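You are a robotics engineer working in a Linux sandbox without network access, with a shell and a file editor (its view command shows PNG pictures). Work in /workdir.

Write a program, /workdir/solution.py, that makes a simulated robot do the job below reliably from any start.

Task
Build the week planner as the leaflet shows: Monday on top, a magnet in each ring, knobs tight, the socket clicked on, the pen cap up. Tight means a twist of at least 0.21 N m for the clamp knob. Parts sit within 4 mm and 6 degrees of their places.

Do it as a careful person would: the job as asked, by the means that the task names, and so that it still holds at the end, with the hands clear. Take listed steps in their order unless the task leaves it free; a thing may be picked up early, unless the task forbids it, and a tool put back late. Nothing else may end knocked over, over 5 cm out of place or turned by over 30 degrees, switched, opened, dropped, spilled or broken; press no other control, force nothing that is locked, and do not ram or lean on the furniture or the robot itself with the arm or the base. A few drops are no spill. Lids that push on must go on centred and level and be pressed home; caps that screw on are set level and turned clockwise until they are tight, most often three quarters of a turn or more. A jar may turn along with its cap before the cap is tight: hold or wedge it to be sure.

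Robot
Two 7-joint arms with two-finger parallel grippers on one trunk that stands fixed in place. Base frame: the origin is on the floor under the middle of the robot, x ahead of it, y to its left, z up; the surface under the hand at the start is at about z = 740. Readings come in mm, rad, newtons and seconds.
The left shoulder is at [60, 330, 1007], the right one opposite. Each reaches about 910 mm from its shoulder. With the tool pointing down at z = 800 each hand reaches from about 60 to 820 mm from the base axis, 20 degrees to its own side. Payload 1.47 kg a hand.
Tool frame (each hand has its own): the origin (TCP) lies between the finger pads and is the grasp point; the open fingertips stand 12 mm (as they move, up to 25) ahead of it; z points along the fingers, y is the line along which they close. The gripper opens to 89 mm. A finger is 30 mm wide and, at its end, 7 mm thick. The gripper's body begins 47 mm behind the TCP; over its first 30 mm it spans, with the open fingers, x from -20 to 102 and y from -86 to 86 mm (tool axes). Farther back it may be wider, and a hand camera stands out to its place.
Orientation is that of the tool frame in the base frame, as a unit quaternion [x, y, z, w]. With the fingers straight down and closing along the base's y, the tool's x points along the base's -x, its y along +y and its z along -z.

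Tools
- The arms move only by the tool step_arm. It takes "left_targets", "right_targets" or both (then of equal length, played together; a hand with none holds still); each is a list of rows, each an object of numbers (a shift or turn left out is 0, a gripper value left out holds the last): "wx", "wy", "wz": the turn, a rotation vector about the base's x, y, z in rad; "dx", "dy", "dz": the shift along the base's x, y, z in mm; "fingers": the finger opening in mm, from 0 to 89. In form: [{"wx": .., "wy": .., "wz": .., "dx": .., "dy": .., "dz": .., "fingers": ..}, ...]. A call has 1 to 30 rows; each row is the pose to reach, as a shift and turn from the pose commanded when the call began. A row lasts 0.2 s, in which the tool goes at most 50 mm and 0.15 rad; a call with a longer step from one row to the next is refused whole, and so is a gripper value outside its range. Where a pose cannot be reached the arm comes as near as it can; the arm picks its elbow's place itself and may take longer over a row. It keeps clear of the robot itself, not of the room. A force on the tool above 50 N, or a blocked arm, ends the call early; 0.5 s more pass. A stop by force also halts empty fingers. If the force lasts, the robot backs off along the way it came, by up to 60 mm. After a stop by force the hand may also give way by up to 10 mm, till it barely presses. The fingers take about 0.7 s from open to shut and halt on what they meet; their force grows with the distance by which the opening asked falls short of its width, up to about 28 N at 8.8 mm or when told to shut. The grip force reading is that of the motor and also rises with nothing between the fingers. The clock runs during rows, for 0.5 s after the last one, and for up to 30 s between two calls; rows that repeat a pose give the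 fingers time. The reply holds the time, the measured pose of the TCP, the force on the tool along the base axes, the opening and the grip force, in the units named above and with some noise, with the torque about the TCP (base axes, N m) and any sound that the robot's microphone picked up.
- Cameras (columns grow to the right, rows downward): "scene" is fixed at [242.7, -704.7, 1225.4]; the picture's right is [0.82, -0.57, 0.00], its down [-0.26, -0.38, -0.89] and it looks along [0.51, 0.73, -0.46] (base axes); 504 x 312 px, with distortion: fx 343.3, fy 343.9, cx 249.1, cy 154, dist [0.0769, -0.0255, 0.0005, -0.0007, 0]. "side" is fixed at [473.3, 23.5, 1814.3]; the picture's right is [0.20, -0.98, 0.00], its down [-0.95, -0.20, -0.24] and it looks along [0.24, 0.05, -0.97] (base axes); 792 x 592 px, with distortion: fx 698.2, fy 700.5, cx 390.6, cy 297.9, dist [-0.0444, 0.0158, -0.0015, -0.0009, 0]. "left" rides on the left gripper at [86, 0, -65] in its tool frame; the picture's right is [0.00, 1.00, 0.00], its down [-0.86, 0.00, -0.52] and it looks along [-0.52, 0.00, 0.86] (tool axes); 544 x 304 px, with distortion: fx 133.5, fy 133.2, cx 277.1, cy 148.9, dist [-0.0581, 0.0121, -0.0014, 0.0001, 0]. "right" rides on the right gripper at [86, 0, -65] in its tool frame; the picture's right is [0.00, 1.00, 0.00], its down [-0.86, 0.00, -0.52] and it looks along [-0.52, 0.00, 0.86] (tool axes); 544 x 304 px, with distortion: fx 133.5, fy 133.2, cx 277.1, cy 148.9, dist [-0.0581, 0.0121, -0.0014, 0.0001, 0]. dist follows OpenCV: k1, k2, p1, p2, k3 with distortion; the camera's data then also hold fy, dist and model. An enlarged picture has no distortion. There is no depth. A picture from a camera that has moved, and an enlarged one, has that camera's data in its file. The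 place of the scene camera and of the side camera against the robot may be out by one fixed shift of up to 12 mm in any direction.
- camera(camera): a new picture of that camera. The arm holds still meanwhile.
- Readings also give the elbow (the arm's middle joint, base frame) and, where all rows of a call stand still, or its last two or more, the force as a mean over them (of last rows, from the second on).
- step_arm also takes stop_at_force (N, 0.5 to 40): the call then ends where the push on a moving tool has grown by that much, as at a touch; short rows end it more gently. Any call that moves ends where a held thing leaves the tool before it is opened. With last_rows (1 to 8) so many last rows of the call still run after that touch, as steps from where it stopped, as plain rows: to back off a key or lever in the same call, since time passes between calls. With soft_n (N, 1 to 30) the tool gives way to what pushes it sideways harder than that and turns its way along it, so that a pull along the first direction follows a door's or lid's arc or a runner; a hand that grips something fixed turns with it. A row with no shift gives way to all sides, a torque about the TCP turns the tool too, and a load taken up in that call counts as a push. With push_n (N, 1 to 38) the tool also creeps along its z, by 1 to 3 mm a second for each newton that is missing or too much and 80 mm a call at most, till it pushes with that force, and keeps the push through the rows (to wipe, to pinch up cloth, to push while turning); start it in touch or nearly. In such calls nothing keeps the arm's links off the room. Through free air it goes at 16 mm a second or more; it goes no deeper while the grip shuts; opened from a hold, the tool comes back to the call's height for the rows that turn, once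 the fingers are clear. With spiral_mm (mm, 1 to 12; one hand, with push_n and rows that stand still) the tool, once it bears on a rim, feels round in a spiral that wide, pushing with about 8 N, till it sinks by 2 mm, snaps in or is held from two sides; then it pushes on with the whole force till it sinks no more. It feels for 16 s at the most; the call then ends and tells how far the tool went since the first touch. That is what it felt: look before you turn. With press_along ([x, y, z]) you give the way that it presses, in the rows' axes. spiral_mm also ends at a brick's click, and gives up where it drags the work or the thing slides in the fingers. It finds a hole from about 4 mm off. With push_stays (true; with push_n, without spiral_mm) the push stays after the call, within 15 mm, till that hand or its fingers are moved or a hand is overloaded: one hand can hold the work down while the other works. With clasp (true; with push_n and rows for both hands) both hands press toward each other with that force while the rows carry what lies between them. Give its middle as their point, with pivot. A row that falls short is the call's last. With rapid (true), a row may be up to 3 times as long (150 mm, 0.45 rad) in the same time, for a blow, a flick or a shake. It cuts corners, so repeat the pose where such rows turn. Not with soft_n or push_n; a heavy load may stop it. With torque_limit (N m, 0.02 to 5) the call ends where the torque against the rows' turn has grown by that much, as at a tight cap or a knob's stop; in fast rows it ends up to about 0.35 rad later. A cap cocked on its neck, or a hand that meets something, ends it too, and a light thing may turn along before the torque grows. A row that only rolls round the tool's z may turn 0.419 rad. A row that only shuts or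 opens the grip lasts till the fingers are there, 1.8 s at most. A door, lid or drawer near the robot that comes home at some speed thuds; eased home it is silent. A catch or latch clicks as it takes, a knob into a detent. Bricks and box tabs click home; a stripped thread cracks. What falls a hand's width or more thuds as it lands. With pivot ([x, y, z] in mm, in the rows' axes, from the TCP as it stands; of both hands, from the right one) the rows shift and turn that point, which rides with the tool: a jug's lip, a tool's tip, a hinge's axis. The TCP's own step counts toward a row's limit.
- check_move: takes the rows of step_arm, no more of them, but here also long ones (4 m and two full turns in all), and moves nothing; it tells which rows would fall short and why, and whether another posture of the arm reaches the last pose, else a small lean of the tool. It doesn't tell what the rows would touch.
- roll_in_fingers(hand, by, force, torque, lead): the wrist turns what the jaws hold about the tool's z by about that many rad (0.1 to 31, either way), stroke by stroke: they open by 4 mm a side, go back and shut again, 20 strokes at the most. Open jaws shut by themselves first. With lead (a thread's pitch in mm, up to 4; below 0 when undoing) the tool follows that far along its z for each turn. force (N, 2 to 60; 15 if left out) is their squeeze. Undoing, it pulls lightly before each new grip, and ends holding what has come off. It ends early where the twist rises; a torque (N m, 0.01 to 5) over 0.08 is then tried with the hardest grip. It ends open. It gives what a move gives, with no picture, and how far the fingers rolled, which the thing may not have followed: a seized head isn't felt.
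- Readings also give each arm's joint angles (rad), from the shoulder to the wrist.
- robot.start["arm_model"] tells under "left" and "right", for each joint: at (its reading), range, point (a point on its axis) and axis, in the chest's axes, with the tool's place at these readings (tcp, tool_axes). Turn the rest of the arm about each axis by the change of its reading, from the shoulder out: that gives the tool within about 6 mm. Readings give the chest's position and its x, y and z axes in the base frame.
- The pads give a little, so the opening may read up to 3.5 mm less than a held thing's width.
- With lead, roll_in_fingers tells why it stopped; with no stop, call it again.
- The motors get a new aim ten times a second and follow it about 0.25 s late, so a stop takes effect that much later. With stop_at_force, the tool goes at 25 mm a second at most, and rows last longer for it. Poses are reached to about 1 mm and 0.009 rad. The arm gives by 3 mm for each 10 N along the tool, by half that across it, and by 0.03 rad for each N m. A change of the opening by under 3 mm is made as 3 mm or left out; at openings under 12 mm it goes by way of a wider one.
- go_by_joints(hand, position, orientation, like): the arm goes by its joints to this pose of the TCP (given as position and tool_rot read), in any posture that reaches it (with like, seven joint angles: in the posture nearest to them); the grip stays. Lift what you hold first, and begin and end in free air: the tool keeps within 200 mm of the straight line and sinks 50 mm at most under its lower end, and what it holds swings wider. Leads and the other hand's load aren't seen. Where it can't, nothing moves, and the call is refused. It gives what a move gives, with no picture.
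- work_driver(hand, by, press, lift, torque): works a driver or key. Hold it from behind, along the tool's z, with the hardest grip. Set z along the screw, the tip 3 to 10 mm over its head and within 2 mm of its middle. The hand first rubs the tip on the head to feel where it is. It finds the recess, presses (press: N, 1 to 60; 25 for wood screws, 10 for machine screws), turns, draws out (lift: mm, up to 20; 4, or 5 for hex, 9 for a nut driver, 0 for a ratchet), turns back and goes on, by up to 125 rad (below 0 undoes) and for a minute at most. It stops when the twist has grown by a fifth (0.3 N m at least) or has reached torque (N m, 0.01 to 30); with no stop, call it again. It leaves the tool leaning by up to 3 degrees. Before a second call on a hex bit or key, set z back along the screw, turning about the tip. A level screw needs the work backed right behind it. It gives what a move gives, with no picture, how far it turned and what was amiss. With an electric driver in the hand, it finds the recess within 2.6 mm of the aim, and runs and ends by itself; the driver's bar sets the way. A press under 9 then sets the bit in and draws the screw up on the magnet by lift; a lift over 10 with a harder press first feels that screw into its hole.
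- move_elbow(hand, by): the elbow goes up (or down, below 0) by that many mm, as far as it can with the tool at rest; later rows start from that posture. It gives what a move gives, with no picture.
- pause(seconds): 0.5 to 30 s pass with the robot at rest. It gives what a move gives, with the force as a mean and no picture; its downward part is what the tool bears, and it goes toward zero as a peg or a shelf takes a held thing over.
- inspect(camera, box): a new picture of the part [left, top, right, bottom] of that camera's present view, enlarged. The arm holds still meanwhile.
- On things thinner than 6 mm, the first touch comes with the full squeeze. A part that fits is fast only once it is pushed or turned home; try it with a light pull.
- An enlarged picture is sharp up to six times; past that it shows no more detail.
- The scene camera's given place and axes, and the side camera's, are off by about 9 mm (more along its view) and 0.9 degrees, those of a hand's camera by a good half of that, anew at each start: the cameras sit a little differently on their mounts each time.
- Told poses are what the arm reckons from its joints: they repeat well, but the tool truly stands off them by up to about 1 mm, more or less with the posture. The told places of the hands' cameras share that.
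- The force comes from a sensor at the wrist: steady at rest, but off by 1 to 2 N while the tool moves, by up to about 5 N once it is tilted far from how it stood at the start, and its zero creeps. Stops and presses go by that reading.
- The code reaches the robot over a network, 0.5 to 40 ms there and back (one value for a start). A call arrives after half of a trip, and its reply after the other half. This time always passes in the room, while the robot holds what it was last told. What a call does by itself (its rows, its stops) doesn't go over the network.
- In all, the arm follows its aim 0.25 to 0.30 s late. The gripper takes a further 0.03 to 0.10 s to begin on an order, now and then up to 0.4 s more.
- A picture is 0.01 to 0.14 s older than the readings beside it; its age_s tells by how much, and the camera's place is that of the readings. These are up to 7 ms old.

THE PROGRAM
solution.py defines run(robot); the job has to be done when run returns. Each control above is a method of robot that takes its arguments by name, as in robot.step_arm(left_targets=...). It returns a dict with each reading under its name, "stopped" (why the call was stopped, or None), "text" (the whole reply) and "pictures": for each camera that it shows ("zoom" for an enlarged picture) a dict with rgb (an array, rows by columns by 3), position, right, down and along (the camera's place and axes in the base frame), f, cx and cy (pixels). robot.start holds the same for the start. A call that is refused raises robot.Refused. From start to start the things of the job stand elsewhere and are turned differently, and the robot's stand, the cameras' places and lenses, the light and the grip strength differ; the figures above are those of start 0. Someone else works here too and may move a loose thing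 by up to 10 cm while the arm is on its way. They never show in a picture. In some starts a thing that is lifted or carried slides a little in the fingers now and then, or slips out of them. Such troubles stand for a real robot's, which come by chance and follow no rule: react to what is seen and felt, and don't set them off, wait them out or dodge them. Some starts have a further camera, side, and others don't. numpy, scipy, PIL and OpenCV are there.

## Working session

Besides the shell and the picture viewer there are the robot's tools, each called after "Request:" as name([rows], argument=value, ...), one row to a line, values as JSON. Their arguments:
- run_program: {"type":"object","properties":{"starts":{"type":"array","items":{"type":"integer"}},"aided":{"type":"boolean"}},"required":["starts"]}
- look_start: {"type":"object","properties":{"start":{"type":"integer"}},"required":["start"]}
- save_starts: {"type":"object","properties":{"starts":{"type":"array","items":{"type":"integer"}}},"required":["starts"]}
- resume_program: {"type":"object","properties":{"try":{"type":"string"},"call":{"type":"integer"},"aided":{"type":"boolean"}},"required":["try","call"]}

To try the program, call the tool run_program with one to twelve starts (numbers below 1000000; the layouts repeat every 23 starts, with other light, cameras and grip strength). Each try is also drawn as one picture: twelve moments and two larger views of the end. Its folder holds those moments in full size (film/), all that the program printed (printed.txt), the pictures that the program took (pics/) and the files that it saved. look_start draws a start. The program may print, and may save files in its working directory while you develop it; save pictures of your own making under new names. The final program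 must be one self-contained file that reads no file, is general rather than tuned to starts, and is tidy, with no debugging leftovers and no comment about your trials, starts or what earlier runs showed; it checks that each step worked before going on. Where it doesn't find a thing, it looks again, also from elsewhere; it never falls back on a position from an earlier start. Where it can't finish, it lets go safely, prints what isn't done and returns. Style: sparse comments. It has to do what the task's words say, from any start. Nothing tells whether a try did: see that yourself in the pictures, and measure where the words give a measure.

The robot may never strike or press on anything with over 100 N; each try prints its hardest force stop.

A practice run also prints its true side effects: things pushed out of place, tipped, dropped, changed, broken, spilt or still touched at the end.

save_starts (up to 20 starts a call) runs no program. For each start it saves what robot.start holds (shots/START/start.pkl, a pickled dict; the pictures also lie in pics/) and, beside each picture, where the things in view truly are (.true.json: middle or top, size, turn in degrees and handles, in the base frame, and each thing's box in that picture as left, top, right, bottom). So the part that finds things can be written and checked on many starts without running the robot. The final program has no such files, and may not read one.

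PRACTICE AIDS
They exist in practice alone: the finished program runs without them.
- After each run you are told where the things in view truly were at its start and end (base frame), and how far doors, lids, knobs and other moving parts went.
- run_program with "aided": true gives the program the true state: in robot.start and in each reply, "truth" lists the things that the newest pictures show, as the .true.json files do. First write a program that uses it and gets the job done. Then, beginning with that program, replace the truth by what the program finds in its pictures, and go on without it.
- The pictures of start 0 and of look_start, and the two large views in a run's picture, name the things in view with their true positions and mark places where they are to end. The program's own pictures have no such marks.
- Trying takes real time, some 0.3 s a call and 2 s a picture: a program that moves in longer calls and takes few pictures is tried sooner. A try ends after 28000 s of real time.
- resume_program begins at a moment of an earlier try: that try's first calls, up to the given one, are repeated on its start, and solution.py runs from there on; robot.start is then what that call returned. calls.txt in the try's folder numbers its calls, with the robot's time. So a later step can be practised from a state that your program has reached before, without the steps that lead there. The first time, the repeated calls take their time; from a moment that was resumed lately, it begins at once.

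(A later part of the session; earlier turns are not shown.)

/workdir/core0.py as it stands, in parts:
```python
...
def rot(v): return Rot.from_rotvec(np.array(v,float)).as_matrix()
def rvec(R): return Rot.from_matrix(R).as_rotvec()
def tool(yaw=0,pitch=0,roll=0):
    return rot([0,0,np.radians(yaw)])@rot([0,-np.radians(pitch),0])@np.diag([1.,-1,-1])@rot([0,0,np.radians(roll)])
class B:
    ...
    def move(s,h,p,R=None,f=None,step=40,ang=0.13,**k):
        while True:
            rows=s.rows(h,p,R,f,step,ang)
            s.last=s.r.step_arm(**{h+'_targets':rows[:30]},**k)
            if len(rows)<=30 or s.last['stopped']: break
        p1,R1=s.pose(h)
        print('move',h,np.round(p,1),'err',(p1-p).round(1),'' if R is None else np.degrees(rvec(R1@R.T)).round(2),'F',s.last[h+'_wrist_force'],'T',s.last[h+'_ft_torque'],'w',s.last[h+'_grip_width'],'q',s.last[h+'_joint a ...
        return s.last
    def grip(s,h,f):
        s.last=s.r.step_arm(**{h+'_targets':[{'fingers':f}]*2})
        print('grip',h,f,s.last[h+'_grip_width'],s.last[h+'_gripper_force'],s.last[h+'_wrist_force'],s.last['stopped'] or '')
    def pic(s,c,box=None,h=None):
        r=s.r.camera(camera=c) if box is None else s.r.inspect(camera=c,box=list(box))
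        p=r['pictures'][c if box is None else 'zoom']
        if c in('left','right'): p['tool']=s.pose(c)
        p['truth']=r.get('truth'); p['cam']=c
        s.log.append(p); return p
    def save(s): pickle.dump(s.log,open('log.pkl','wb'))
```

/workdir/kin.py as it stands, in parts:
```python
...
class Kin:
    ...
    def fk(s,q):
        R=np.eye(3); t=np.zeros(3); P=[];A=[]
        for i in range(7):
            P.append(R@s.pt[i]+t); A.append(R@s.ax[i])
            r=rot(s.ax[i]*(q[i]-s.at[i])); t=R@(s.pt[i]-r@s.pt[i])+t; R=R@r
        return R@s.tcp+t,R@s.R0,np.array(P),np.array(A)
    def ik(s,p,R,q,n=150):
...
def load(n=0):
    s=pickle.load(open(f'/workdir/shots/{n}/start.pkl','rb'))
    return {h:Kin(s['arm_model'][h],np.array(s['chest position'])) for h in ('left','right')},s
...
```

Request:
run_program(starts=[0], aided=true)

```text
start 0: the program ran to its end; ended at 16 s after 21 calls; force stops 0; side effects: none; picture: runs/005_start0/film.png
truly, at the start (base frame, mm): planner base middle [698.0, 77.0, 760.0], turned -81.0 degrees; grooved post middle [729.0, -130.0, 751.0], turned -76.0 degrees; grooved post middle [659.0, -221.0, 751.0], turned -94.0 degrees; head rail middle [656.0, -276.0, 750.0], turned -3.0 degrees; day strip middle [716.0, 355.0, 759.0], turned -90.0 degrees; pin magnet middle [548.0, 205.0, 751.0], turned -91.0 degrees; day strip middle [537.0, 368.0, 755.0], turned -92.0 degrees; pin magnet middle [584.0, 122.0, 751.0], turned -78.0 degrees; day strip middle [758.0, 366.0, 759.0], turned -84.0 degrees; pin magnet middle [530.0, 45.0, 751.0], turned -82.0 degrees; day strip middle [609.0, 347.0, 759.0], turned -74.0 degrees; pin magnet middle [587.0, 61.0, 751.0], turned -53.0 degrees; day strip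 middle [665.0, 370.0, 759.0], turned -90.0 degrees; pin magnet middle [557.0, -29.0, 751.0], turned -122.0 degrees; planner pen middle [825.0, 320.0, 751.0], turned -180.0 degrees; mini eraser middle [911.0, -341.0, 753.0], turned -33.0 degrees
truly, at the end (base frame, mm): planner base middle [698.0, 77.0, 760.0], turned -81.0 degrees; grooved post middle [729.0, -130.0, 751.0], turned -76.0 degrees; grooved post middle [659.0, -221.0, 751.0], turned -94.0 degrees; head rail middle [656.0, -276.0, 750.0], turned -3.0 degrees; day strip middle [716.0, 355.0, 759.0], turned -90.0 degrees; pin magnet middle [548.0, 205.0, 751.0], turned -91.0 degrees; day strip middle [537.0, 368.0, 755.0], turned -92.0 degrees; pin magnet middle [584.0, 122.0, 751.0], turned -78.0 degrees; day strip middle [758.0, 366.0, 759.0], turned -84.0 degrees; pin magnet middle [530.0, 45.0, 751.0], turned -82.0 degrees; day strip middle [609.0, 347.0, 759.0], turned -74.0 degrees; pin magnet middle [587.0, 61.0, 751.0], turned -53.0 degrees; day strip middle [665.0, 370.0, 759.0], turned -90.0 degrees; pin magnet middle [557.0, -29.0, 751.0], turned -122.0 degrees; planner pen middle [825.0, 320.0, 751.0], turned -180.0 degrees; mini eraser middle [911.0, -341.0, 753.0], turned -33.0 degrees
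in magnet', 'centre': [557.0, -29.0, 751.0], 'size': [22.0, 21.0, 23.0], 'yaw': -122.0, 'tilt': 0, 'foot_top_z': [740.0, 763.0]}, {'name': 'planner pen', 'centre': [825.0, 320.0, 751.0], 'size': [16.0, 16.0, 134.0], 'yaw': -180.0, 'tilt': 90, 'foot_top_z': [743.0, 759.0]}, {'name': 'mini eraser', 'centre': [911.0, -341.0, 753.0], 'size': [71.0, 33.0, 27.0], 'yaw': -33.0, 'tilt': 0, 'foot_top_z': [740.0, 767.0]}], 'pictures': {}}
every row is in reach
t: 5.1
left_position: [398.9, 234.1, 1048.1]
left_tool_rot: [0.0, 1.0, 0.001, 0.001]
left_wrist_force: [0.1, -0.2, -0.1]
left_ft_torque: [0.03, 0.01, 0.0]
left_grip_width: 88.7
left_gripper_force: 0.0
left_joint angles: [1.421, -0.737, -0.822, 2.192, -0.517, 1.51, -2.36]
left_elbow: [73.1, 504.1, 1248.2]
right_position: [449.5, -199.4, 1000.0]
right_tool_rot: [0.985, 0.0, 0.174, -0.001]
right_wrist_force: [-0.2, -0.3, 0.0]
right_ft_torque: [0.03, -0.03, -0.01]
right_grip_width: 88.7
right_gripper_force: 0.1
right_joint angles: [0.731, -0.476, -0.323, 2.48, -0.391, 0.827, 0.644]
right_elbow: [4.2, -403.1, 1289.9]
chest position: [-0.1, 0.1, 1007.0]
chest axes: [[1.0, 0.0, 0.0], [0.0, 1.0, 0.0], [0.0, 0.0, 1.0]]
t: 8.5
left_position: [449.5, 299.9, 999.9]
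left_tool_rot: [0.985, -0.001, 0.173, 0.0]
left_wrist_force: [0.1, -0.4, 0.6]
left_ft_torque: [0.05, 0.03, 0.02]
left_grip_width: 88.7
left_gripper_force: 0.1
left_joint angles: [-0.956, -0.881, 0.852, 2.503, 0.819, 1.058, -0.548]
left_elbow: [-25.0, 140.3, 1219.9]
right_position: [449.5, -199.4, 999.9]
right_tool_rot: [0.985, 0.001, 0.174, -0.001]
right_wrist_force: [-0.3, -0.1, -0.1]
right_ft_torque: [0.02, -0.06, -0.01]
right_grip_width: 88.7
right_gripper_force: 0.0
right_joint angles: [0.731, -0.476, -0.323, 2.48, -0.391, 0.827, 0.642]
right_elbow: [4.2, -403.1, 1289.9]
chest position: [-0.1, 0.1, 1007.0]
chest axes: [[1.0, 0.0, 0.0], [0.0, 1.0, 0.0], [0.0, 0.0, 1.0]]
move right [ 600 -200 1000] err [ 1.  -0.7  0.5] [-0.14  0.09  0.08] F [-0.3, -0.1, 0.1] T [-0.02, -0.06, -0.02] w 88.7 q [0.698, -0.038, -0.435, 2.18, -0.302, 0.51, 0.487] 
move left [ 600  300 1000] err [ 0.5 -0.2  0.8] [-0.25 -0.02  0.05] F [-0.4, -0.2, 0.5] T [0.05, 0.0, 0.01] w 88.7 q [-1.405, -0.522, 1.353, 2.197, 0.852, 0.66, -0.527] 
grip right 0 0.0 18.5 [-0.4, -0.4, -0.1] 
grip right 30 30.0 0.0 [-0.5, -0.2, -0.2] 
move right [630   0 900] err [ 0.5 -0.6 -0.8] [-0.05  0.09 -0.25] F [-0.4, -0.1, -0.1] T [0.0, -0.08, -0.01] w 88.7 q [0.881, 0.473, -0.349, 1.813, -0.302, 0.463, 0.85]
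```

```bash
cd /workdir; ls runs/005_start0 runs/005_start0/pics | tr '\n' ' '; head -c 2500 runs/005_start0/printed.txt; cat runs/005_start0/calls.txt | tr '\n' ';'
cat > mont.py <<'E'
import sys,cv2,numpy as np,pickle
def mont(ims,cols,out,w=None):
    if w: ims=[cv2.resize(i,(w,int(i.shape[0]*w/i.shape[1])),interpolation=cv2.INTER_AREA if i.shape[1]>w else cv2.INTER_CUBIC) for i in ims]
    H=max(i.shape[0] for i in ims);W=max(i.shape[1] for i in ims)
    rows=(len(ims)+cols-1)//cols; M=np.zeros((rows*H,cols*W,3),np.uint8)
    for k,i in enumerate(ims): M[k//cols*H:k//cols*H+i.shape[0],k%cols*W:k%cols*W+i.shape[1]]=i
    cv2.imwrite(out,M)
if __name__=='__main__':
    L=pickle.load(open(sys.argv[1]+'/log.pkl','rb')); cols=int(sys.argv[2]); w=int(sys.argv[3])
    idx=[int(a) for a in sys.argv[4:]] or range(len(L))
    ims=[]
    for i in idx:
        im=np.ascontiguousarray(L[i]['rgb'][:,:,::-1]); cv2.putText(im,str(i),(3,18),0,0.6,(0,255,255),2); ims.append(im)
    mont(ims,cols,'/workdir/tmp/m.png',w)
E
python3 mont.py runs/005_start0 3 544 0 1 2 3 4 6 7 8 9
```

```text
runs/005_start0: calls.txt film film.png log.pkl pics printed.txt solution.py  runs/005_start0/pics: 000_left.json 000_left.png 000_right.json 000_right.png 000_scene.json 000_scene.png 000_side.json 000_side.png 008_right.json 008_right.png 009_zoom.json 009_zoom.png 012_left.json 012_left.png 013_zoom.json 013_zoom.png 014_side.json 014_side.png 015_scene.json 015_scene.png 017_zoom.json 017_zoom.png 019_zoom.json 019_zoom.png 021_right.json 021_right.png 022_zoom.json 022_zoom.png 023_zoom.json 023_zoom.png dict_keys(['stopped', 'text', 't', 'left_position', 'left_tool_rot', 'left_wrist_force', 'left_ft_torque', 'left_grip_width', 'left_gripper_force', 'left_joint angles', 'left_elbow', 'right_position',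 'right_tool_rot', 'right_wrist_force', 'right_ft_torque', 'right_grip_width', 'right_gripper_force', 'right_joint angles', 'right_elbow', 'chest position', 'chest axes', 'truth', 'pictures', 'arm_model'])
t: 0.8
left_position: [398.8, 234.0, 1048.2]
left_tool_rot: [0.0, 1.0, 0.0, 0.001]
left_wrist_force: [0.0, -0.2, -0.2]
left_ft_torque: [0.03, 0.0, -0.01]
left_grip_width: 88.7
left_gripper_force: 0.0
left_joint angles: [1.421, -0.737, -0.82, 2.194, -0.517, 1.51, -2.36]
left_elbow: [72.1, 504.2, 1248.0]
right_position: [460.0, -50.8, 1034.4]
right_tool_rot: [0.0, 1.0, 0.0, 0.0]
right_wrist_force: [-0.1, -0.1, 0.1]
right_ft_torque: [0.01, -0.01, 0.0]
right_grip_width: 88.7
right_gripper_force: 0.2
right_joint angles: [0.522, 0.03, 0.089, 1.813, -0.002, 1.3, -2.531]
right_elbow: [109.8, -295.9, 1297.9]
left joints allow a turn about the tool's z of: [1.396, -5.934]
chest position: [-0.1, 0.1, 1007.0]
chest axes: [[1.0, 0.0, 0.0], [0.0, 1.0, 0.0], [0.0, 0.0, 1.0]]
dict_keys(['stopped', 'text', 't', 'left_position', 'left_tool_rot', 'left_wrist_force', 'left_ft_torque', 'left_grip_width', 'left_gripper_force', 'left_joint angles', 'left_elbow', 'right_position', 'right_tool_rot', 'right_wrist_force', 'right_ft_torque', 'right_grip_width', 'right_gripper_force', 'right_joint angles', 'right_elbow', "left joints allow a turn about the tool's z of", 'chest position', 'chest axes', 'truth', 'pictures']) dict_keys([])
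{'stopped': None, 'text': 'right hand would fall short: row 1, 2 (row 1: joint 7 at its end (1 is at the shoulder); short by 1.0 mm and 0.105 rad; another posture of the arm reaches the last pose)', 'right hand would fall short': 'row 1, 2 (row 1: joint 7 at its end (1 is at the shoulder); short by 1.0 mm and 0.105 rad; another posture of the arm reaches the last pose)', 'truth': [{'name': 'planner base', 'centre': [698.0, 77.0, 760.0], 'size': [270.0, 120.0, 40.0], 'yaw': -81.0, 'tilt': 0, 'foot_top_z': [740.0, 780.0]}, {'name': 'grooved post', 'centre': [729.0, -130.0, 751.0], 'size': [22.0, 22.0, 221.0], 'yaw': -76.0, 'tilt': 90, 'foot_top_z': [740.0, 762.0]}, {'name': 'grooved post', 'centre': [659.0, -221.0, 751.0], 'size': [22.0, 22.0, 221.0], 'yaw': -94.0, 'tilt': 90, 'foot_top_z': [740.0, 762.0]}, {'name': 'head rail', 'centre': [656.0, -276.0, 71 0.8 s step_arm;2 0.8 s check_move;3 0.8 s check_move;4 5.1 s go_by_joints;5 8.5 s go_by_joints;6 9.9 s step_arm;7 9.9 s camera;8 9.9 s inspect;9 11.3 s step_arm;10 11.3 s camera;11 11.4 s inspect;12 11.4 s camera;13 11.4 s camera;14 12.9 s step_arm;15 12.9 s inspect;16 14.1 s step_arm;17 14.1 s inspect;18 15.9 s step_arm;19 15.9 s camera;20 15.9 s inspect;21 15.9 s inspect;
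```

View /workdir/tmp/m.png

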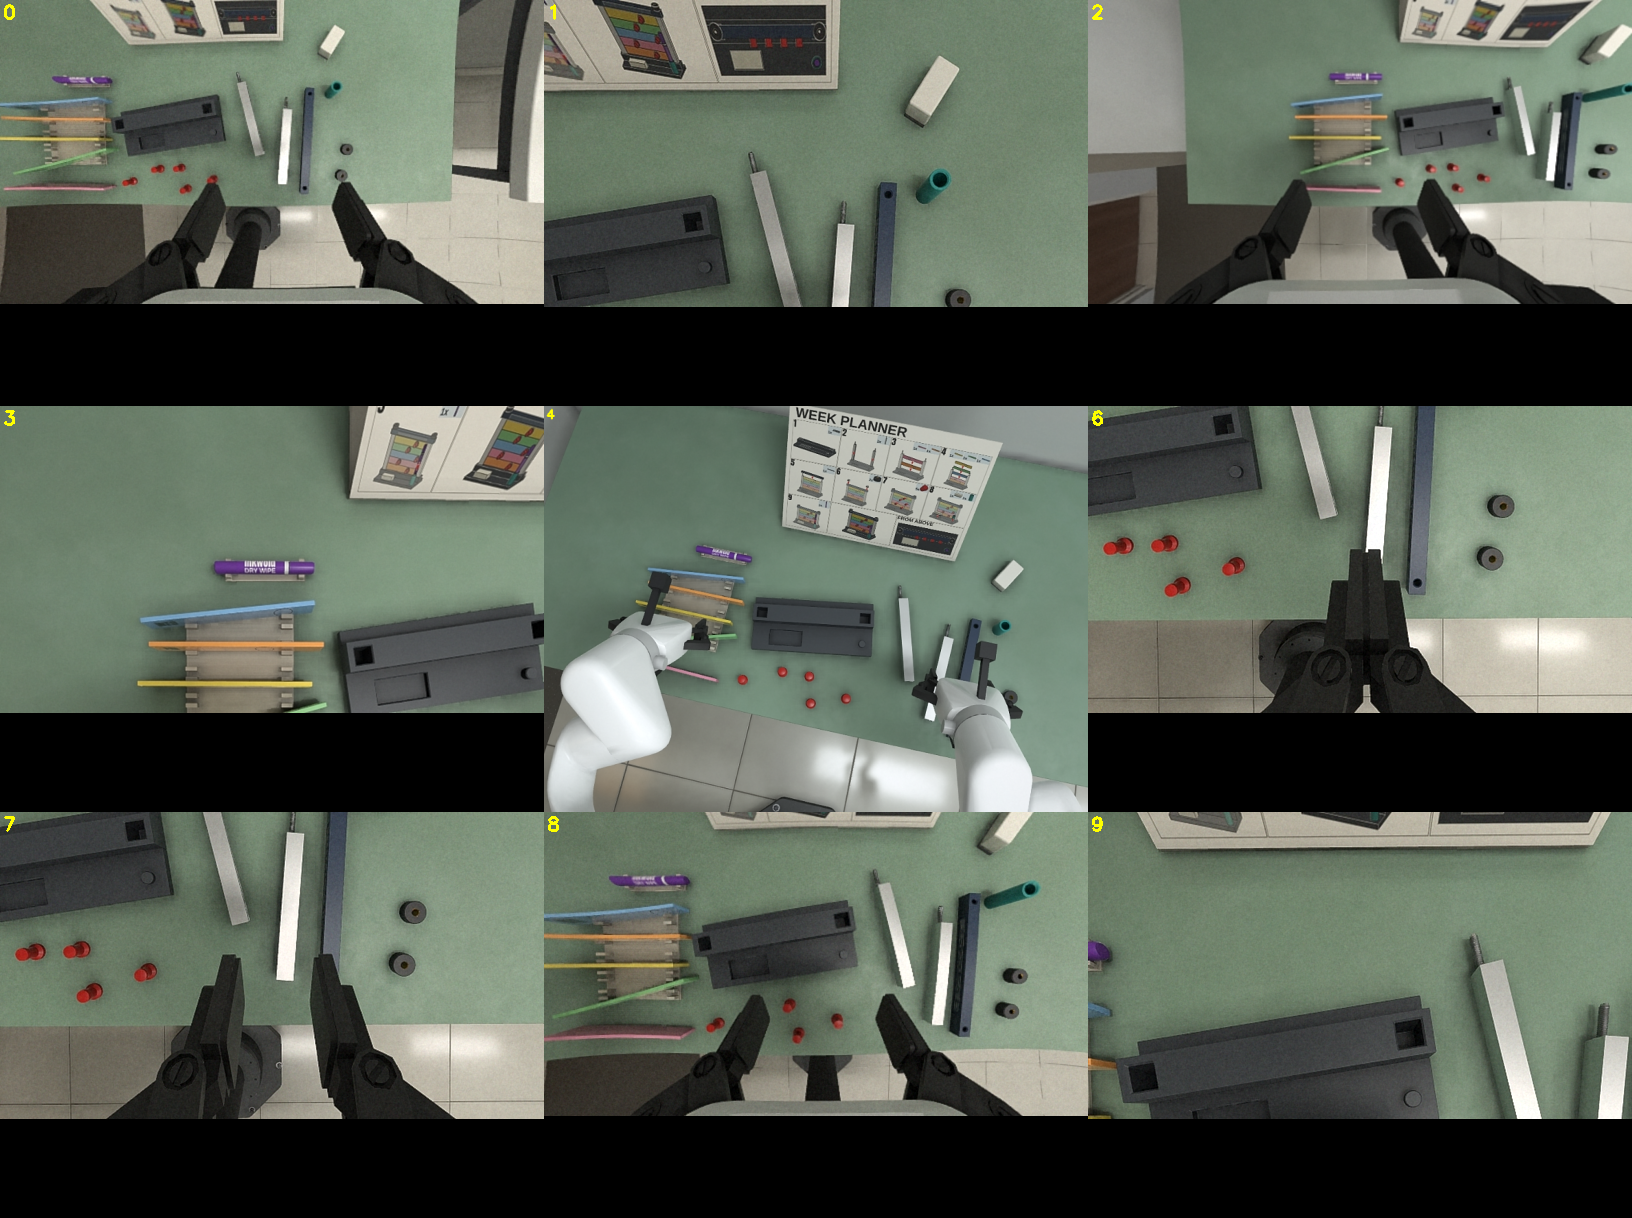

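```bash
cd /workdir; cat core0.py - > solution.py <<'E'
def run(robot):
    b=B(robot)
    T=[t for t in robot.start['truth'] if t['name']=='planner base'][0]
    b.last=robot.go_by_joints(hand='right',position=[450,-200,1000],orientation=list(Rot.from_matrix(tool(0,20)).as_quat()),like=[0.3,0,0,1.5,0,1.2,0.3])
    b.last=robot.go_by_joints(hand='left',position=[500,350,1000],orientation=list(Rot.from_matrix(tool(0,20)).as_quat()),like=[0.8,0,-0.5,2,-0.3,1.0,0.5])
    yaw=T['yaw']; Rb=rot([0,0,np.radians(yaw)]); c=np.array(T['centre']); c[2]=740
    # ridge grip, pitch along the ridge
    R=tool(yaw,20)
    g=c+Rb@[0,20,45]
    b.move('left',g+[0,0,100],R,70); b.pic('left')
    b.move('left',g,R,70,stop_at_force=8)
    b.grip('left',0); b.pic('left'); b.pic('scene',(100,60,352,216))
    b.move('left',g+[0,0,10],R); r=robot.pause(seconds=1); print(r['left_wrist_force'],r['left_ft_torque'])
    b.move('left',g+[0,0,1],R)
    b.move('left',g+[70,-20,1],R,step=10)
    b.move('left',g+[70,-20,0],R,step=10)
    b.grip('left',70)
    b.move('left',g+[70,-20,100],R)
    b.pic('side')
    b.save()
E
```

```text
(no output)
```

Request:
run_program(starts=[0], aided=true)

```text
start 0: the program ran to its end; ended at 26 s after 16 calls; force stops 0; side effects: none; picture: runs/006_start0/film.png
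truly, at the start (base frame, mm): planner base middle [698.0, 77.0, 760.0], turned -81.0 degrees; grooved post middle [729.0, -130.0, 751.0], turned -76.0 degrees; grooved post middle [659.0, -221.0, 751.0], turned -94.0 degrees; head rail middle [656.0, -276.0, 750.0], turned -3.0 degrees; day strip middle [716.0, 355.0, 759.0], turned -90.0 degrees; pin magnet middle [548.0, 205.0, 751.0], turned -91.0 degrees; day strip middle [537.0, 368.0, 755.0], turned -92.0 degrees; pin magnet middle [584.0, 122.0, 751.0], turned -78.0 degrees; day strip middle [758.0, 366.0, 759.0], turned -84.0 degrees; pin magnet middle [530.0, 45.0, 751.0], turned -82.0 degrees; day strip middle [609.0, 347.0, 759.0], turned -74.0 degrees; pin magnet middle [587.0, 61.0, 751.0], turned -53.0 degrees; day strip middle [665.0, 370.0, 759.0], turned -90.0 degrees; pin magnet middle [557.0, -29.0, 751.0], turned -122.0 degrees; planner pen middle [825.0, 320.0, 751.0], turned -180.0 degrees; mini eraser middle [911.0, -341.0, 753.0], turned -33.0 degrees
truly, at the end (base frame, mm): planner base middle [754.0, 61.0, 760.0], turned -81.0 degrees; grooved post middle [729.0, -130.0, 751.0], turned -76.0 degrees; grooved post middle [659.0, -221.0, 751.0], turned -94.0 degrees; head rail middle [656.0, -276.0, 750.0], turned -3.0 degrees; day strip middle [716.0, 355.0, 759.0], turned -90.0 degrees; pin magnet middle [548.0, 205.0, 751.0], turned -91.0 degrees; day strip middle [537.0, 368.0, 755.0], turned -92.0 degrees; pin magnet middle [584.0, 122.0, 751.0], turned -78.0 degrees; day strip middle [758.0, 366.0, 759.0], turned -84.0 degrees; pin magnet middle [530.0, 45.0, 751.0], turned -82.0 degrees; day strip middle [609.0, 347.0, 759.0], turned -74.0 degrees; pin magnet middle [587.0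, 61.0, 751.0], turned -53.0 degrees; day strip middle [665.0, 370.0, 759.0], turned -90.0 degrees; pin magnet middle [557.0, -29.0, 751.0], turned -122.0 degrees; planner pen middle [825.0, 320.0, 751.0], turned -180.0 degrees; mini eraser middle [911.0, -341.0, 753.0], turned -33.0 degrees
move left [717.8  80.1 885. ] err [ 0.3 -0.3 -0.1] [ 0.17 -0.16 -0.16] F [0.1, -0.3, -0.8] T [0.01, 0.01, -0.02] w 69.9 q [0.449, 0.817, -0.288, 1.168, 0.597, 1.1, -1.408] 
move left [717.8  80.1 785. ] err [0.5 0.2 0.6] [ 0.18 -0.29  0.03] F [0.4, -0.5, -0.2] T [0.07, 0.03, -0.02] w 69.9 q [0.449, 0.944, -0.262, 1.229, 0.667, 0.929, -1.499] 
grip left 0 38.0 27.5 [-0.1, 0.5, -0.5] 
move left [717.8  80.1 795. ] err [-0.1 -0.  -3. ] [0.06 0.01 0.39] F [-0.5, -0.3, -7.8] T [0.07, -0.12, 0.0] w 38.0 q [0.449, 0.932, -0.262, 1.23, 0.663, 0.937, -1.487] 
[0.3, -0.5, -7.6] [0.08, -0.05, -0.02]
move left [717.8  80.1 786. ] err [ 0.6 -0.7  2.4] [-0.07 -0.26 -0.15] F [0.2, -0.6, -7.2] T [0.11, -0.08, 0.0] w 38.0 q [0.445, 0.941, -0.255, 1.225, 0.661, 0.932, -1.497] 
move left [787.8  60.1 786. ] err [-15.    5.3  -0.2] [-0.11  0.28  0.09] F [-0.5, -0.5, -6.3] T [0.23, 0.06, 0.04] w 38.0 q [0.309, 1.41, -0.255, 0.367, 0.599, 1.265, -1.279] 
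move left [787.8  60.1 785. ] err [-14.6   4.5   1.2] [-0.02  0.2   0.1 ] F [0.3, -0.6, -7.5] T [0.09, -0.06, -0.02] w 38.0 q [0.311, 1.377, -0.211, 0.426, 0.557, 1.236, -1.285] 
grip left 70 69.5 0.1 [0.3, -0.6, -0.5] 
move left [787.8  60.1 885. ] err [-13.5   3.7 -84.3] [-0.34 -0.14  0.17] F [-0.4, -0.3, 0.0] T [0.05, -0.03, 0.0] w 69.5 q [0.265, 1.351, 0.002, 0.433, 0.339, 1.227, -1.241]
```

```bash
cd /workdir
cat core0.py - > solution.py <<'E'
def Q(R): return list(Rot.from_matrix(R).as_quat())
def aim(b,h,target,dist,yaw,pitch,zoom=(1,)):
    R=tool(yaw,pitch); al=R@np.array([-0.5169,0,0.8561]); cam=np.array(target)-al*dist
    b.move(h,cam-R@[86,0,-65],R)
    for z in zoom:
        b.pic(h,(277-272/z,149-152/z,277+272/z,149+152/z) if z>1 else (0,0,544,304))
def run(robot):
    b=B(robot)
    b.last=robot.go_by_joints(hand='right',position=[480,-100,1000],orientation=Q(tool(90,90)),like=[0.0,0,0,1.5,0,1.2,0.3]) if 0 else b.last
    b.last=robot.go_by_joints(hand='right',position=[500,-300,1000],orientation=Q(tool(0,20)),like=[0.3,0,0,1.5,0,1.2,0.3])
    b.last=robot.go_by_joints(hand='left',position=[500,350,1000],orientation=Q(tool(0,20)),like=[0.8,0,-0.5,2,-0.3,1.0,0.5])
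    # fingers over plain table
    b.move('right',[680,-520,850],tool(0,30))
    for f in (89,45,22,6,0):
        b.grip('right',f); b.pic('right',(180,160,374,270)); b.log[-1]['w']=b.last['right_grip_width']
    b.move('right',[560,-100,950],tool(0,0),22)
    aim(b,'left',[560,-100,990],260,-90,115,(1,2.5))
    b.move('right',[560,-100,950],tool(90,0),22); b.pic('left',(168,88,386,210))
    b.grip('right',89); b.pic('left',(168,88,386,210)); b.pic('left',(0,0,544,304))
    b.pic('scene')
    b.save()
E
```

```text
(no output)
```

Request:
run_program(starts=[0])

```text
start 0: the program ran to its end; ended at 28 s after 23 calls; force stops 0; side effects: none; picture: runs/007_start0/film.png
truly, at the start (base frame, mm): planner base middle [698.0, 77.0, 760.0], turned -81.0 degrees; grooved post middle [729.0, -130.0, 751.0], turned -76.0 degrees; grooved post middle [659.0, -221.0, 751.0], turned -94.0 degrees; head rail middle [656.0, -276.0, 750.0], turned -3.0 degrees; day strip middle [716.0, 355.0, 759.0], turned -90.0 degrees; pin magnet middle [548.0, 205.0, 751.0], turned -91.0 degrees; day strip middle [537.0, 368.0, 755.0], turned -92.0 degrees; pin magnet middle [584.0, 122.0, 751.0], turned -78.0 degrees; day strip middle [758.0, 366.0, 759.0], turned -84.0 degrees; pin magnet middle [530.0, 45.0, 751.0], turned -82.0 degrees; day strip middle [609.0, 347.0, 759.0], turned -74.0 degrees; pin magnet middle [587.0, 61.0, 751.0], turned -53.0 degrees; day strip middle [665.0, 370.0, 759.0], turned -90.0 degrees; pin magnet middle [557.0, -29.0, 751.0], turned -122.0 degrees; planner pen middle [825.0, 320.0, 751.0], turned -180.0 degrees; mini eraser middle [911.0, -341.0, 753.0], turned -33.0 degrees
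truly, at the end (base frame, mm): planner base middle [698.0, 77.0, 760.0], turned -81.0 degrees; grooved post middle [729.0, -130.0, 751.0], turned -76.0 degrees; grooved post middle [659.0, -221.0, 751.0], turned -94.0 degrees; head rail middle [656.0, -276.0, 750.0], turned -3.0 degrees; day strip middle [716.0, 355.0, 759.0], turned -90.0 degrees; pin magnet middle [548.0, 205.0, 751.0], turned -91.0 degrees; day strip middle [537.0, 368.0, 755.0], turned -92.0 degrees; pin magnet middle [584.0, 122.0, 751.0], turned -78.0 degrees; day strip middle [758.0, 366.0, 759.0], turned -84.0 degrees; pin magnet middle [530.0, 45.0, 751.0], turned -82.0 degrees; day strip middle [609.0, 347.0, 759.0], turned -74.0 degrees; pin magnet middle [587.0, 61.0, 751.0], turned -53.0 degrees; day strip middle [665.0, 370.0, 759.0], turned -90.0 degrees; pin magnet middle [557.0, -29.0, 751.0], turned -122.0 degrees; planner pen middle [825.0, 320.0, 751.0], turned -180.0 degrees; mini eraser middle [911.0, -341.0, 753.0], turned -33.0 degrees
move right [ 680 -520  850] err [-0.5 -1.  -0.6] [0.47 0.45 0.01] F [-0.7, -0.1, -0.4] T [-0.01, -0.13, -0.03] w 88.7 q [0.314, 0.63, -0.709, 1.841, 1.166, 0.538, -1.152] 
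grip right 89 88.7 0.0 [-0.2, -0.3, -0.3] 
grip right 45 44.8 0.2 [-0.4, -0.1, -0.1] 
grip right 22 22.0 0.0 [-0.3, -0.2, -0.2] 
grip right 6 6.1 0.1 [-0.4, -0.1, -0.2] 
grip right 0 0.0 22.1 [-0.3, -0.3, -0.3] 
move right [ 560 -100  950] err [ 0.1 -0.8 -0.4] [-0.23  0.   -0.46] F [0.3, -0.5, 0.0] T [0.05, 0.03, 0.0] w 22.0 q [1.311, 0.497, -1.072, 1.716, 0.461, 1.21, 0.127] 
move left [560.   63.3 967.3] err [0.6 0.2 0.6] [-0.32  0.09 -0.14] F [1.6, -0.7, -1.4] T [-0.2, -0.12, -0.22] w 88.7 q [2.068, -2.019, -1.649, 2.028, 0.119, 0.675, -1.941] 
move right [ 560 -100  950] err [0.3 0.1 0.2] [-0.08 -0.08  0.  ] F [0.0, 0.0, 0.1] T [-0.01, -0.01, 0.0] w 22.0 q [1.103, 0.375, -0.782, 1.724, 0.283, 1.157, -1.332] 
grip right 89 88.7 0.0 [-0.1, -0.1, -0.2]
```

```bash
cd /workdir; python3 mont.py runs/007_start0 3 544 0 2 4 5 6 7 8 9 10; python3 -c "
import pickle
L=pickle.load(open('runs/007_start0/log.pkl','rb'))
for p in L: print(p['rgb'].shape,p['f'],p['cx'],p['cy'],p.get('fy'),p.get('dist'), (p['tool'][1].T@(p['position']-p['tool'][0])).round(2) if 'tool' in p else '', (p['tool'][1].T@p['along']).round(4) if 'tool' in p else '')"
```

```text
(307, 544, 3) 345.1 272.3 -28.8 None None [ 86.04  -0.74 -64.95] [-0.5174  0.0013  0.8558]
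(307, 544, 3) 345.1 272.3 -28.8 None None [ 86.04  -0.74 -64.95] [-0.5174  0.0013  0.8558]
(307, 544, 3) 345.1 272.3 -28.8 None None [ 86.04  -0.74 -64.95] [-0.5174  0.0012  0.8558]
(307, 544, 3) 345.1 272.3 -28.8 None None [ 86.04  -0.74 -64.95] [-0.5174  0.0012  0.8558]
(307, 544, 3) 345.1 272.3 -28.8 None None [ 86.04  -0.74 -64.95] [-0.5174  0.0013  0.8558]
(307, 544, 3) 126.6 275.5 149.3 None None [ 87.36  -1.09 -63.99] [-0.5171 -0.002   0.8559]
(307, 544, 3) 318.3 272.3 152.5 None None [ 87.32  -1.09 -63.9 ] [-0.5171 -0.0018  0.8559]
(307, 544, 3) 317.8 272.3 152.5 None None [ 87.22  -1.16 -63.97] [-5.158e-01 -8.000e-04  8.567e-01]
(307, 544, 3) 317.8 272.3 152.5 None None [ 87.18  -1.16 -64.1 ] [-5.157e-01 -8.000e-04  8.568e-01]
(307, 544, 3) 126.6 275.5 149.3 None None [ 87.18  -1.16 -64.1 ] [-5.157e-01 -8.000e-04  8.568e-01]
(312, 504, 3) 343.3 249.1 154.0 343.9 [ 0.0769 -0.0255  0.0005 -0.0007  0.    ]  
```

View /workdir/tmp/m.png

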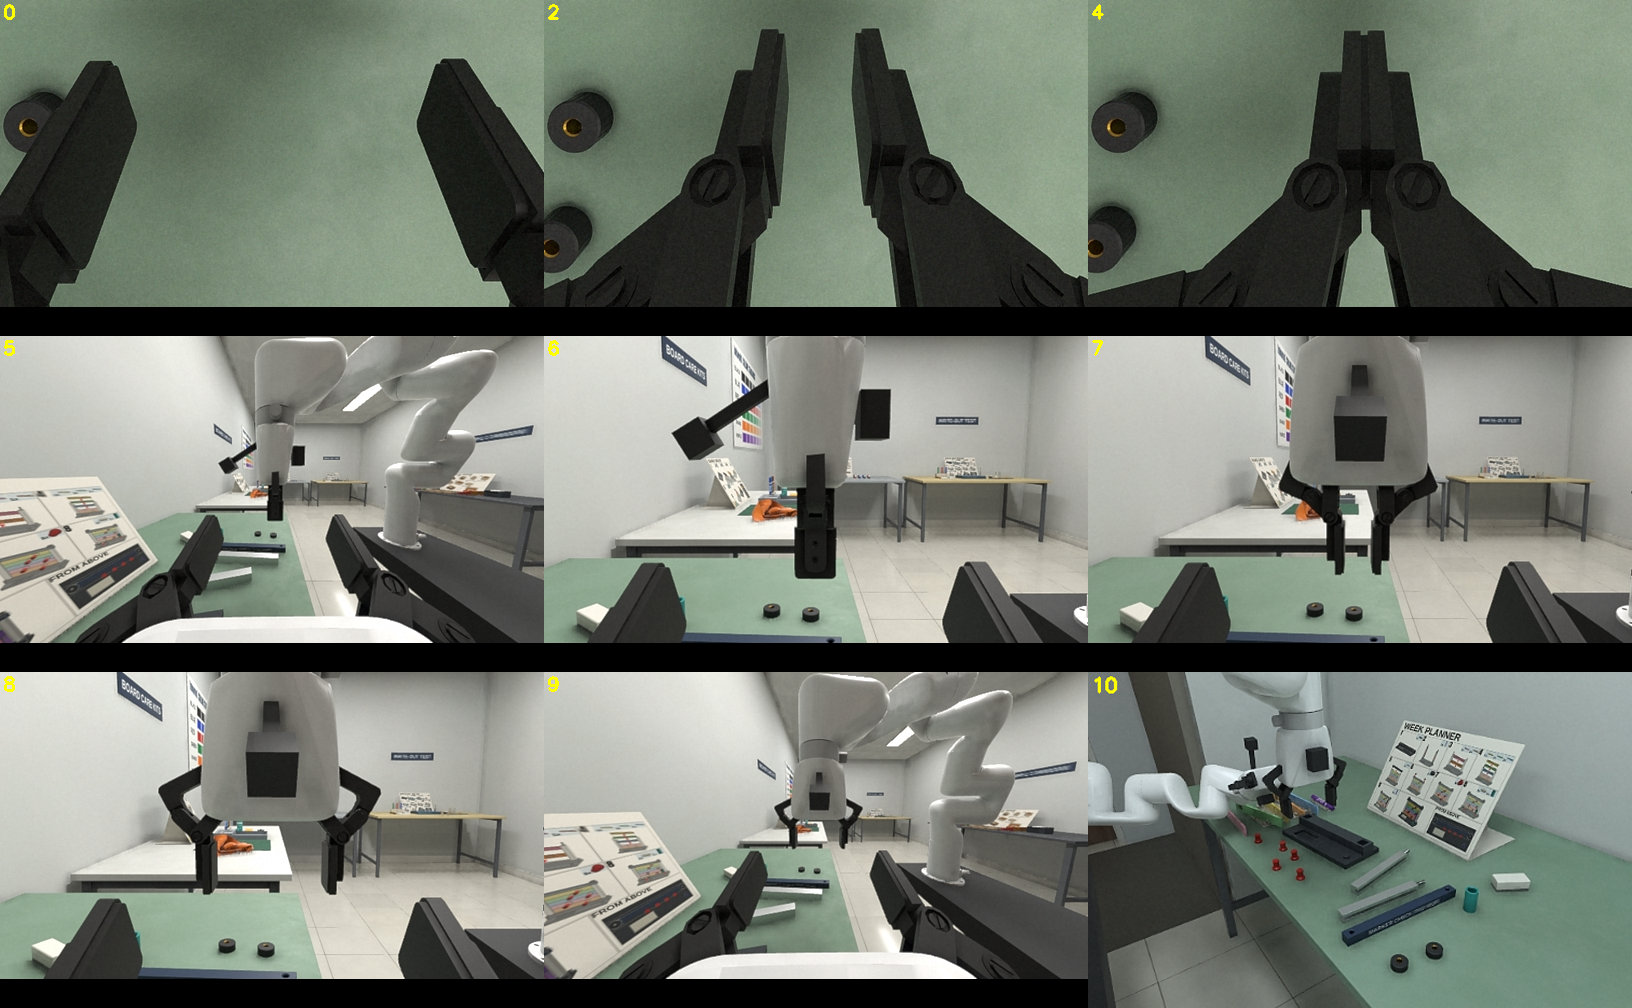

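```bash
cd /workdir; python3 - <<'E'
from kin import *
K,s=load(0)
def follow(k,q,p,R,n=20):
    p0,R0,_,_=k.fk(np.array(q)); w=Rot.from_matrix(R@R0.T).as_rotvec()
    for i in range(1,n+1):
        q,e=k.ik(p0+(np.array(p)-p0)*i/n,rot(w*i/n)@R0,q)
    return q.round(3),round(e,2)
print(follow(K['left'],[0.449,0.817,-0.288,1.168,0.597,1.1,-1.408],[717.8,80.1,785],tool(-81,20)),[0.449,0.944,-0.262,1.229,0.667,0.929,-1.499])
print(follow(K['right'],[0.731,-0.476,-0.323,2.48,-0.391,0.827,0.642],[600,-200,1000],tool(0,30)),[0.698,-0.038,-0.435,2.18,-0.302,0.51,0.487])
print(follow(K['left'],[-0.956,-0.881,0.852,2.503,0.819,1.058,-0.548],[600,300,1000],tool(0,30)),[-1.405,-0.522,1.353,2.197,0.852,0.66,-0.527])
print(follow(K['right'],[0.698,-0.038,-0.435,2.18,-0.302,0.51,0.487],[630,0,900],tool(0,30)),[0.881,0.473,-0.349,1.813,-0.302,0.463,0.85])
print(follow(K['right'],[0.314,0.63,-0.709,1.841,1.166,0.538,-1.152],[560,-100,950],tool(0,0)),[1.311,0.497,-1.072,1.716,0.461,1.21,0.127])
print(follow(K['right'],[1.311,0.497,-1.072,1.716,0.461,1.21,0.127],[560,-100,950],tool(90,0)),[1.103,0.375,-0.782,1.724,0.283,1.157,-1.332])
print(K['right'].ik(np.array([450,-200,1000]),tool(0,20),[0.3,0,0,1.5,0,1.2,0.3]),[0.731,-0.476,-0.323,2.48,-0.391,0.827,0.644])
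print(K['left'].ik(np.array([450,300,1000]),tool(0,20),[0,0,0,1.5,0,1.2,0.0]),[-0.956,-0.881,0.852,2.503,0.819,1.058,-0.548])
for q,h,p in (([0.881,0.473,-0.349,1.813,-0.302,0.463,0.85],'right',[630.5,-0.6,899.2]),([2.068,-2.019,-1.649,2.028,0.119,0.675,-1.941],'left',[560.6,63.5,967.9]),([0.314,0.63,-0.709,1.841,1.166,0.538,-1.152],'right',[679.5,-521,849.4])):
    print(K[h].fk(np.array(q))[0]-p, K[h].fk(np.array(q))[2][3].round())
E
```

```text
(array([ 0.439,  0.946, -0.247,  1.226,  0.656,  0.928, -1.493]), np.float64(0.02)) [0.449, 0.944, -0.262, 1.229, 0.667, 0.929, -1.499]
(array([ 0.728, -0.043, -0.464,  2.185, -0.31 ,  0.505,  0.494]), np.float64(0.1)) [0.698, -0.038, -0.435, 2.18, -0.302, 0.51, 0.487]
(array([-1.404, -0.528,  1.353,  2.2  ,  0.856,  0.659, -0.53 ]), np.float64(0.0)) [-1.405, -0.522, 1.353, 2.197, 0.852, 0.66, -0.527]
(array([ 0.865,  0.468, -0.33 ,  1.817, -0.321,  0.459,  0.859]), np.float64(0.0)) [0.881, 0.473, -0.349, 1.813, -0.302, 0.463, 0.85]
(array([ 1.313,  0.501, -1.076,  1.713,  0.468,  1.213,  0.118]), np.float64(0.01)) [1.311, 0.497, -1.072, 1.716, 0.461, 1.21, 0.127]
(array([ 1.109,  0.379, -0.793,  1.725,  0.291,  1.16 , -1.337]), np.float64(0.05)) [1.103, 0.375, -0.782, 1.724, 0.283, 1.157, -1.332]
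(array([ 0.30055432, -0.45293337,  0.06647937,  2.48986026, -0.13299842,
        0.78098191,  0.44449522]), np.float64(0.002614061285454345)) [0.731, -0.476, -0.323, 2.48, -0.391, 0.827, 0.644]
(array([ 3.35542435e-02, -5.44178454e-01,  5.21897812e-02,  2.56333129e+00,
       -1.77492348e-03,  7.74001651e-01,  8.41004456e-02]), np.float64(0.007180342455494877)) [-0.956, -0.881, 0.852, 2.503, 0.819, 1.058, -0.548]
[ 0.3886698  -0.11241822  0.72422911] [ 187. -204. 1245.]
[-0.14149987 -0.06651941  0.23665845] [231. 536. 876.]
[0.49172475 0.24652406 0.83543263] [ 265. -299. 1220.]
```

```bash
cd /workdir
cat > core1.py <<'E'
class Kin:
    def __init__(s,m,chest):
        s.at=np.array(m['at']); s.rng=np.array(m['range']); s.pt=np.array(m['point'])+chest; s.ax=np.array(m['axis']); s.ax/=np.linalg.norm(s.ax,axis=1)[:,None]
        s.tcp=np.array(m['tcp'])+chest; s.R0=Rot.from_matrix(np.array(m['tool_axes']).T).as_matrix()
    def fk(s,q):
        R=np.eye(3); t=np.zeros(3); P=[];A=[]
        for i in range(7):
            P.append(R@s.pt[i]+t); A.append(R@s.ax[i])
            r=cv2.Rodrigues(s.ax[i]*(q[i]-s.at[i]))[0]; t=R@(s.pt[i]-r@s.pt[i])+t; R=R@r
        return R@s.tcp+t,R@s.R0,np.array(P),np.array(A)
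    def ik(s,p,R,q,n=150):
        q=np.array(q,float)
        for k in range(n):
            p1,R1,P,A=s.fk(q)
            e=np.r_[p-p1,300*rvec(R@R1.T)]
            if np.linalg.norm(e)<0.2: break
            J=np.vstack([np.cross(A,p1-P).T,300*A.T])
            d=J.T@np.linalg.solve(J@J.T+100*np.eye(6),e); d*=min(1,0.3/np.abs(d).max())
            q=np.clip(q+d,s.rng[:,0]+0.03,s.rng[:,1]-0.03)
        return q,np.linalg.norm(e)
def Q(R): return list(Rot.from_matrix(R).as_quat())
class C(B):
    def __init__(s,robot):
        B.__init__(s,robot); s.K={h:Kin(robot.start['arm_model'][h],np.array(robot.start['chest position'])) for h in('left','right')}
    def jump(s,h,p,R,seed=(0.6,0.2,-0.3,1.8,0,0.9,0.3)):
        q,e=s.K[h].ik(np.array(p,float),R,seed)
        s.last=s.r.go_by_joints(hand=h,position=list(map(float,p)),orientation=Q(R),like=list(q))
        print('jump',h,round(e,1),q.round(2),s.last[h+'_joint angles'],s.last['t'])
    def zoom(s,h,z,c=(277,149),tag=''):
        p=s.pic(h,(c[0]-272/z,c[1]-152/z,c[0]+272/z,c[1]+152/z) if z>1 else (0,0,544,304)); p['tag']=tag; p['w']=s.last[h+'_grip_width']; p['q']=s.last[h+'_joint angles']
    def aim(s,h,target,dist,yaw,pitch,zoom=(1,),tag=''):
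        R=tool(yaw,pitch); al=R@np.array([-0.35,0,0.937]); cam=np.array(target)-al*dist
        s.move(h,cam-R@[86,0,-65],R)
        for z in zoom: s.zoom(h,z,(277,125),tag)
E
cat core0.py core1.py - > solution.py <<'E'
def run(robot):
    b=C(robot)
    T={}
    for t in robot.start['truth']: T.setdefault(t['name'],[]).append(t)
    c=np.array(T['planner base'][0]['centre'])
    b.jump('right',[500,-300,1000],tool(0,20)); b.jump('left',[500,350,1000],tool(0,20))
    for h,y in (('right',-520),('left',560)):
        b.move(h,[720,y-(h=='left')*60,900],tool(0,40))
        for f in (89,55,22):
            b.grip(h,f); b.pic(h,(190,165,364,263)); b.log[-1].update(w=b.last[h+'_grip_width'],tag='finger')
        b.grip(h,89)
        b.move(h,[500,y*0.6,1000],tool(0,20))
    for h,s in (('right',1),('left',-1)):
        for yaw,pitch,d in ((0,20,230),(45,20,240),(80,20,260),(30,55,260),(-30,50,260),(-30,20,230)):
            b.aim(h,c+[-20,0,0],d,yaw*s,pitch,(2.2,),'base')
        b.move(h,[500,-s*330,1000],tool(0,20))
    pickle.dump(robot.start['truth'],open('truth.pkl','wb'))
    b.save()
E
```

```text
(no output)
```

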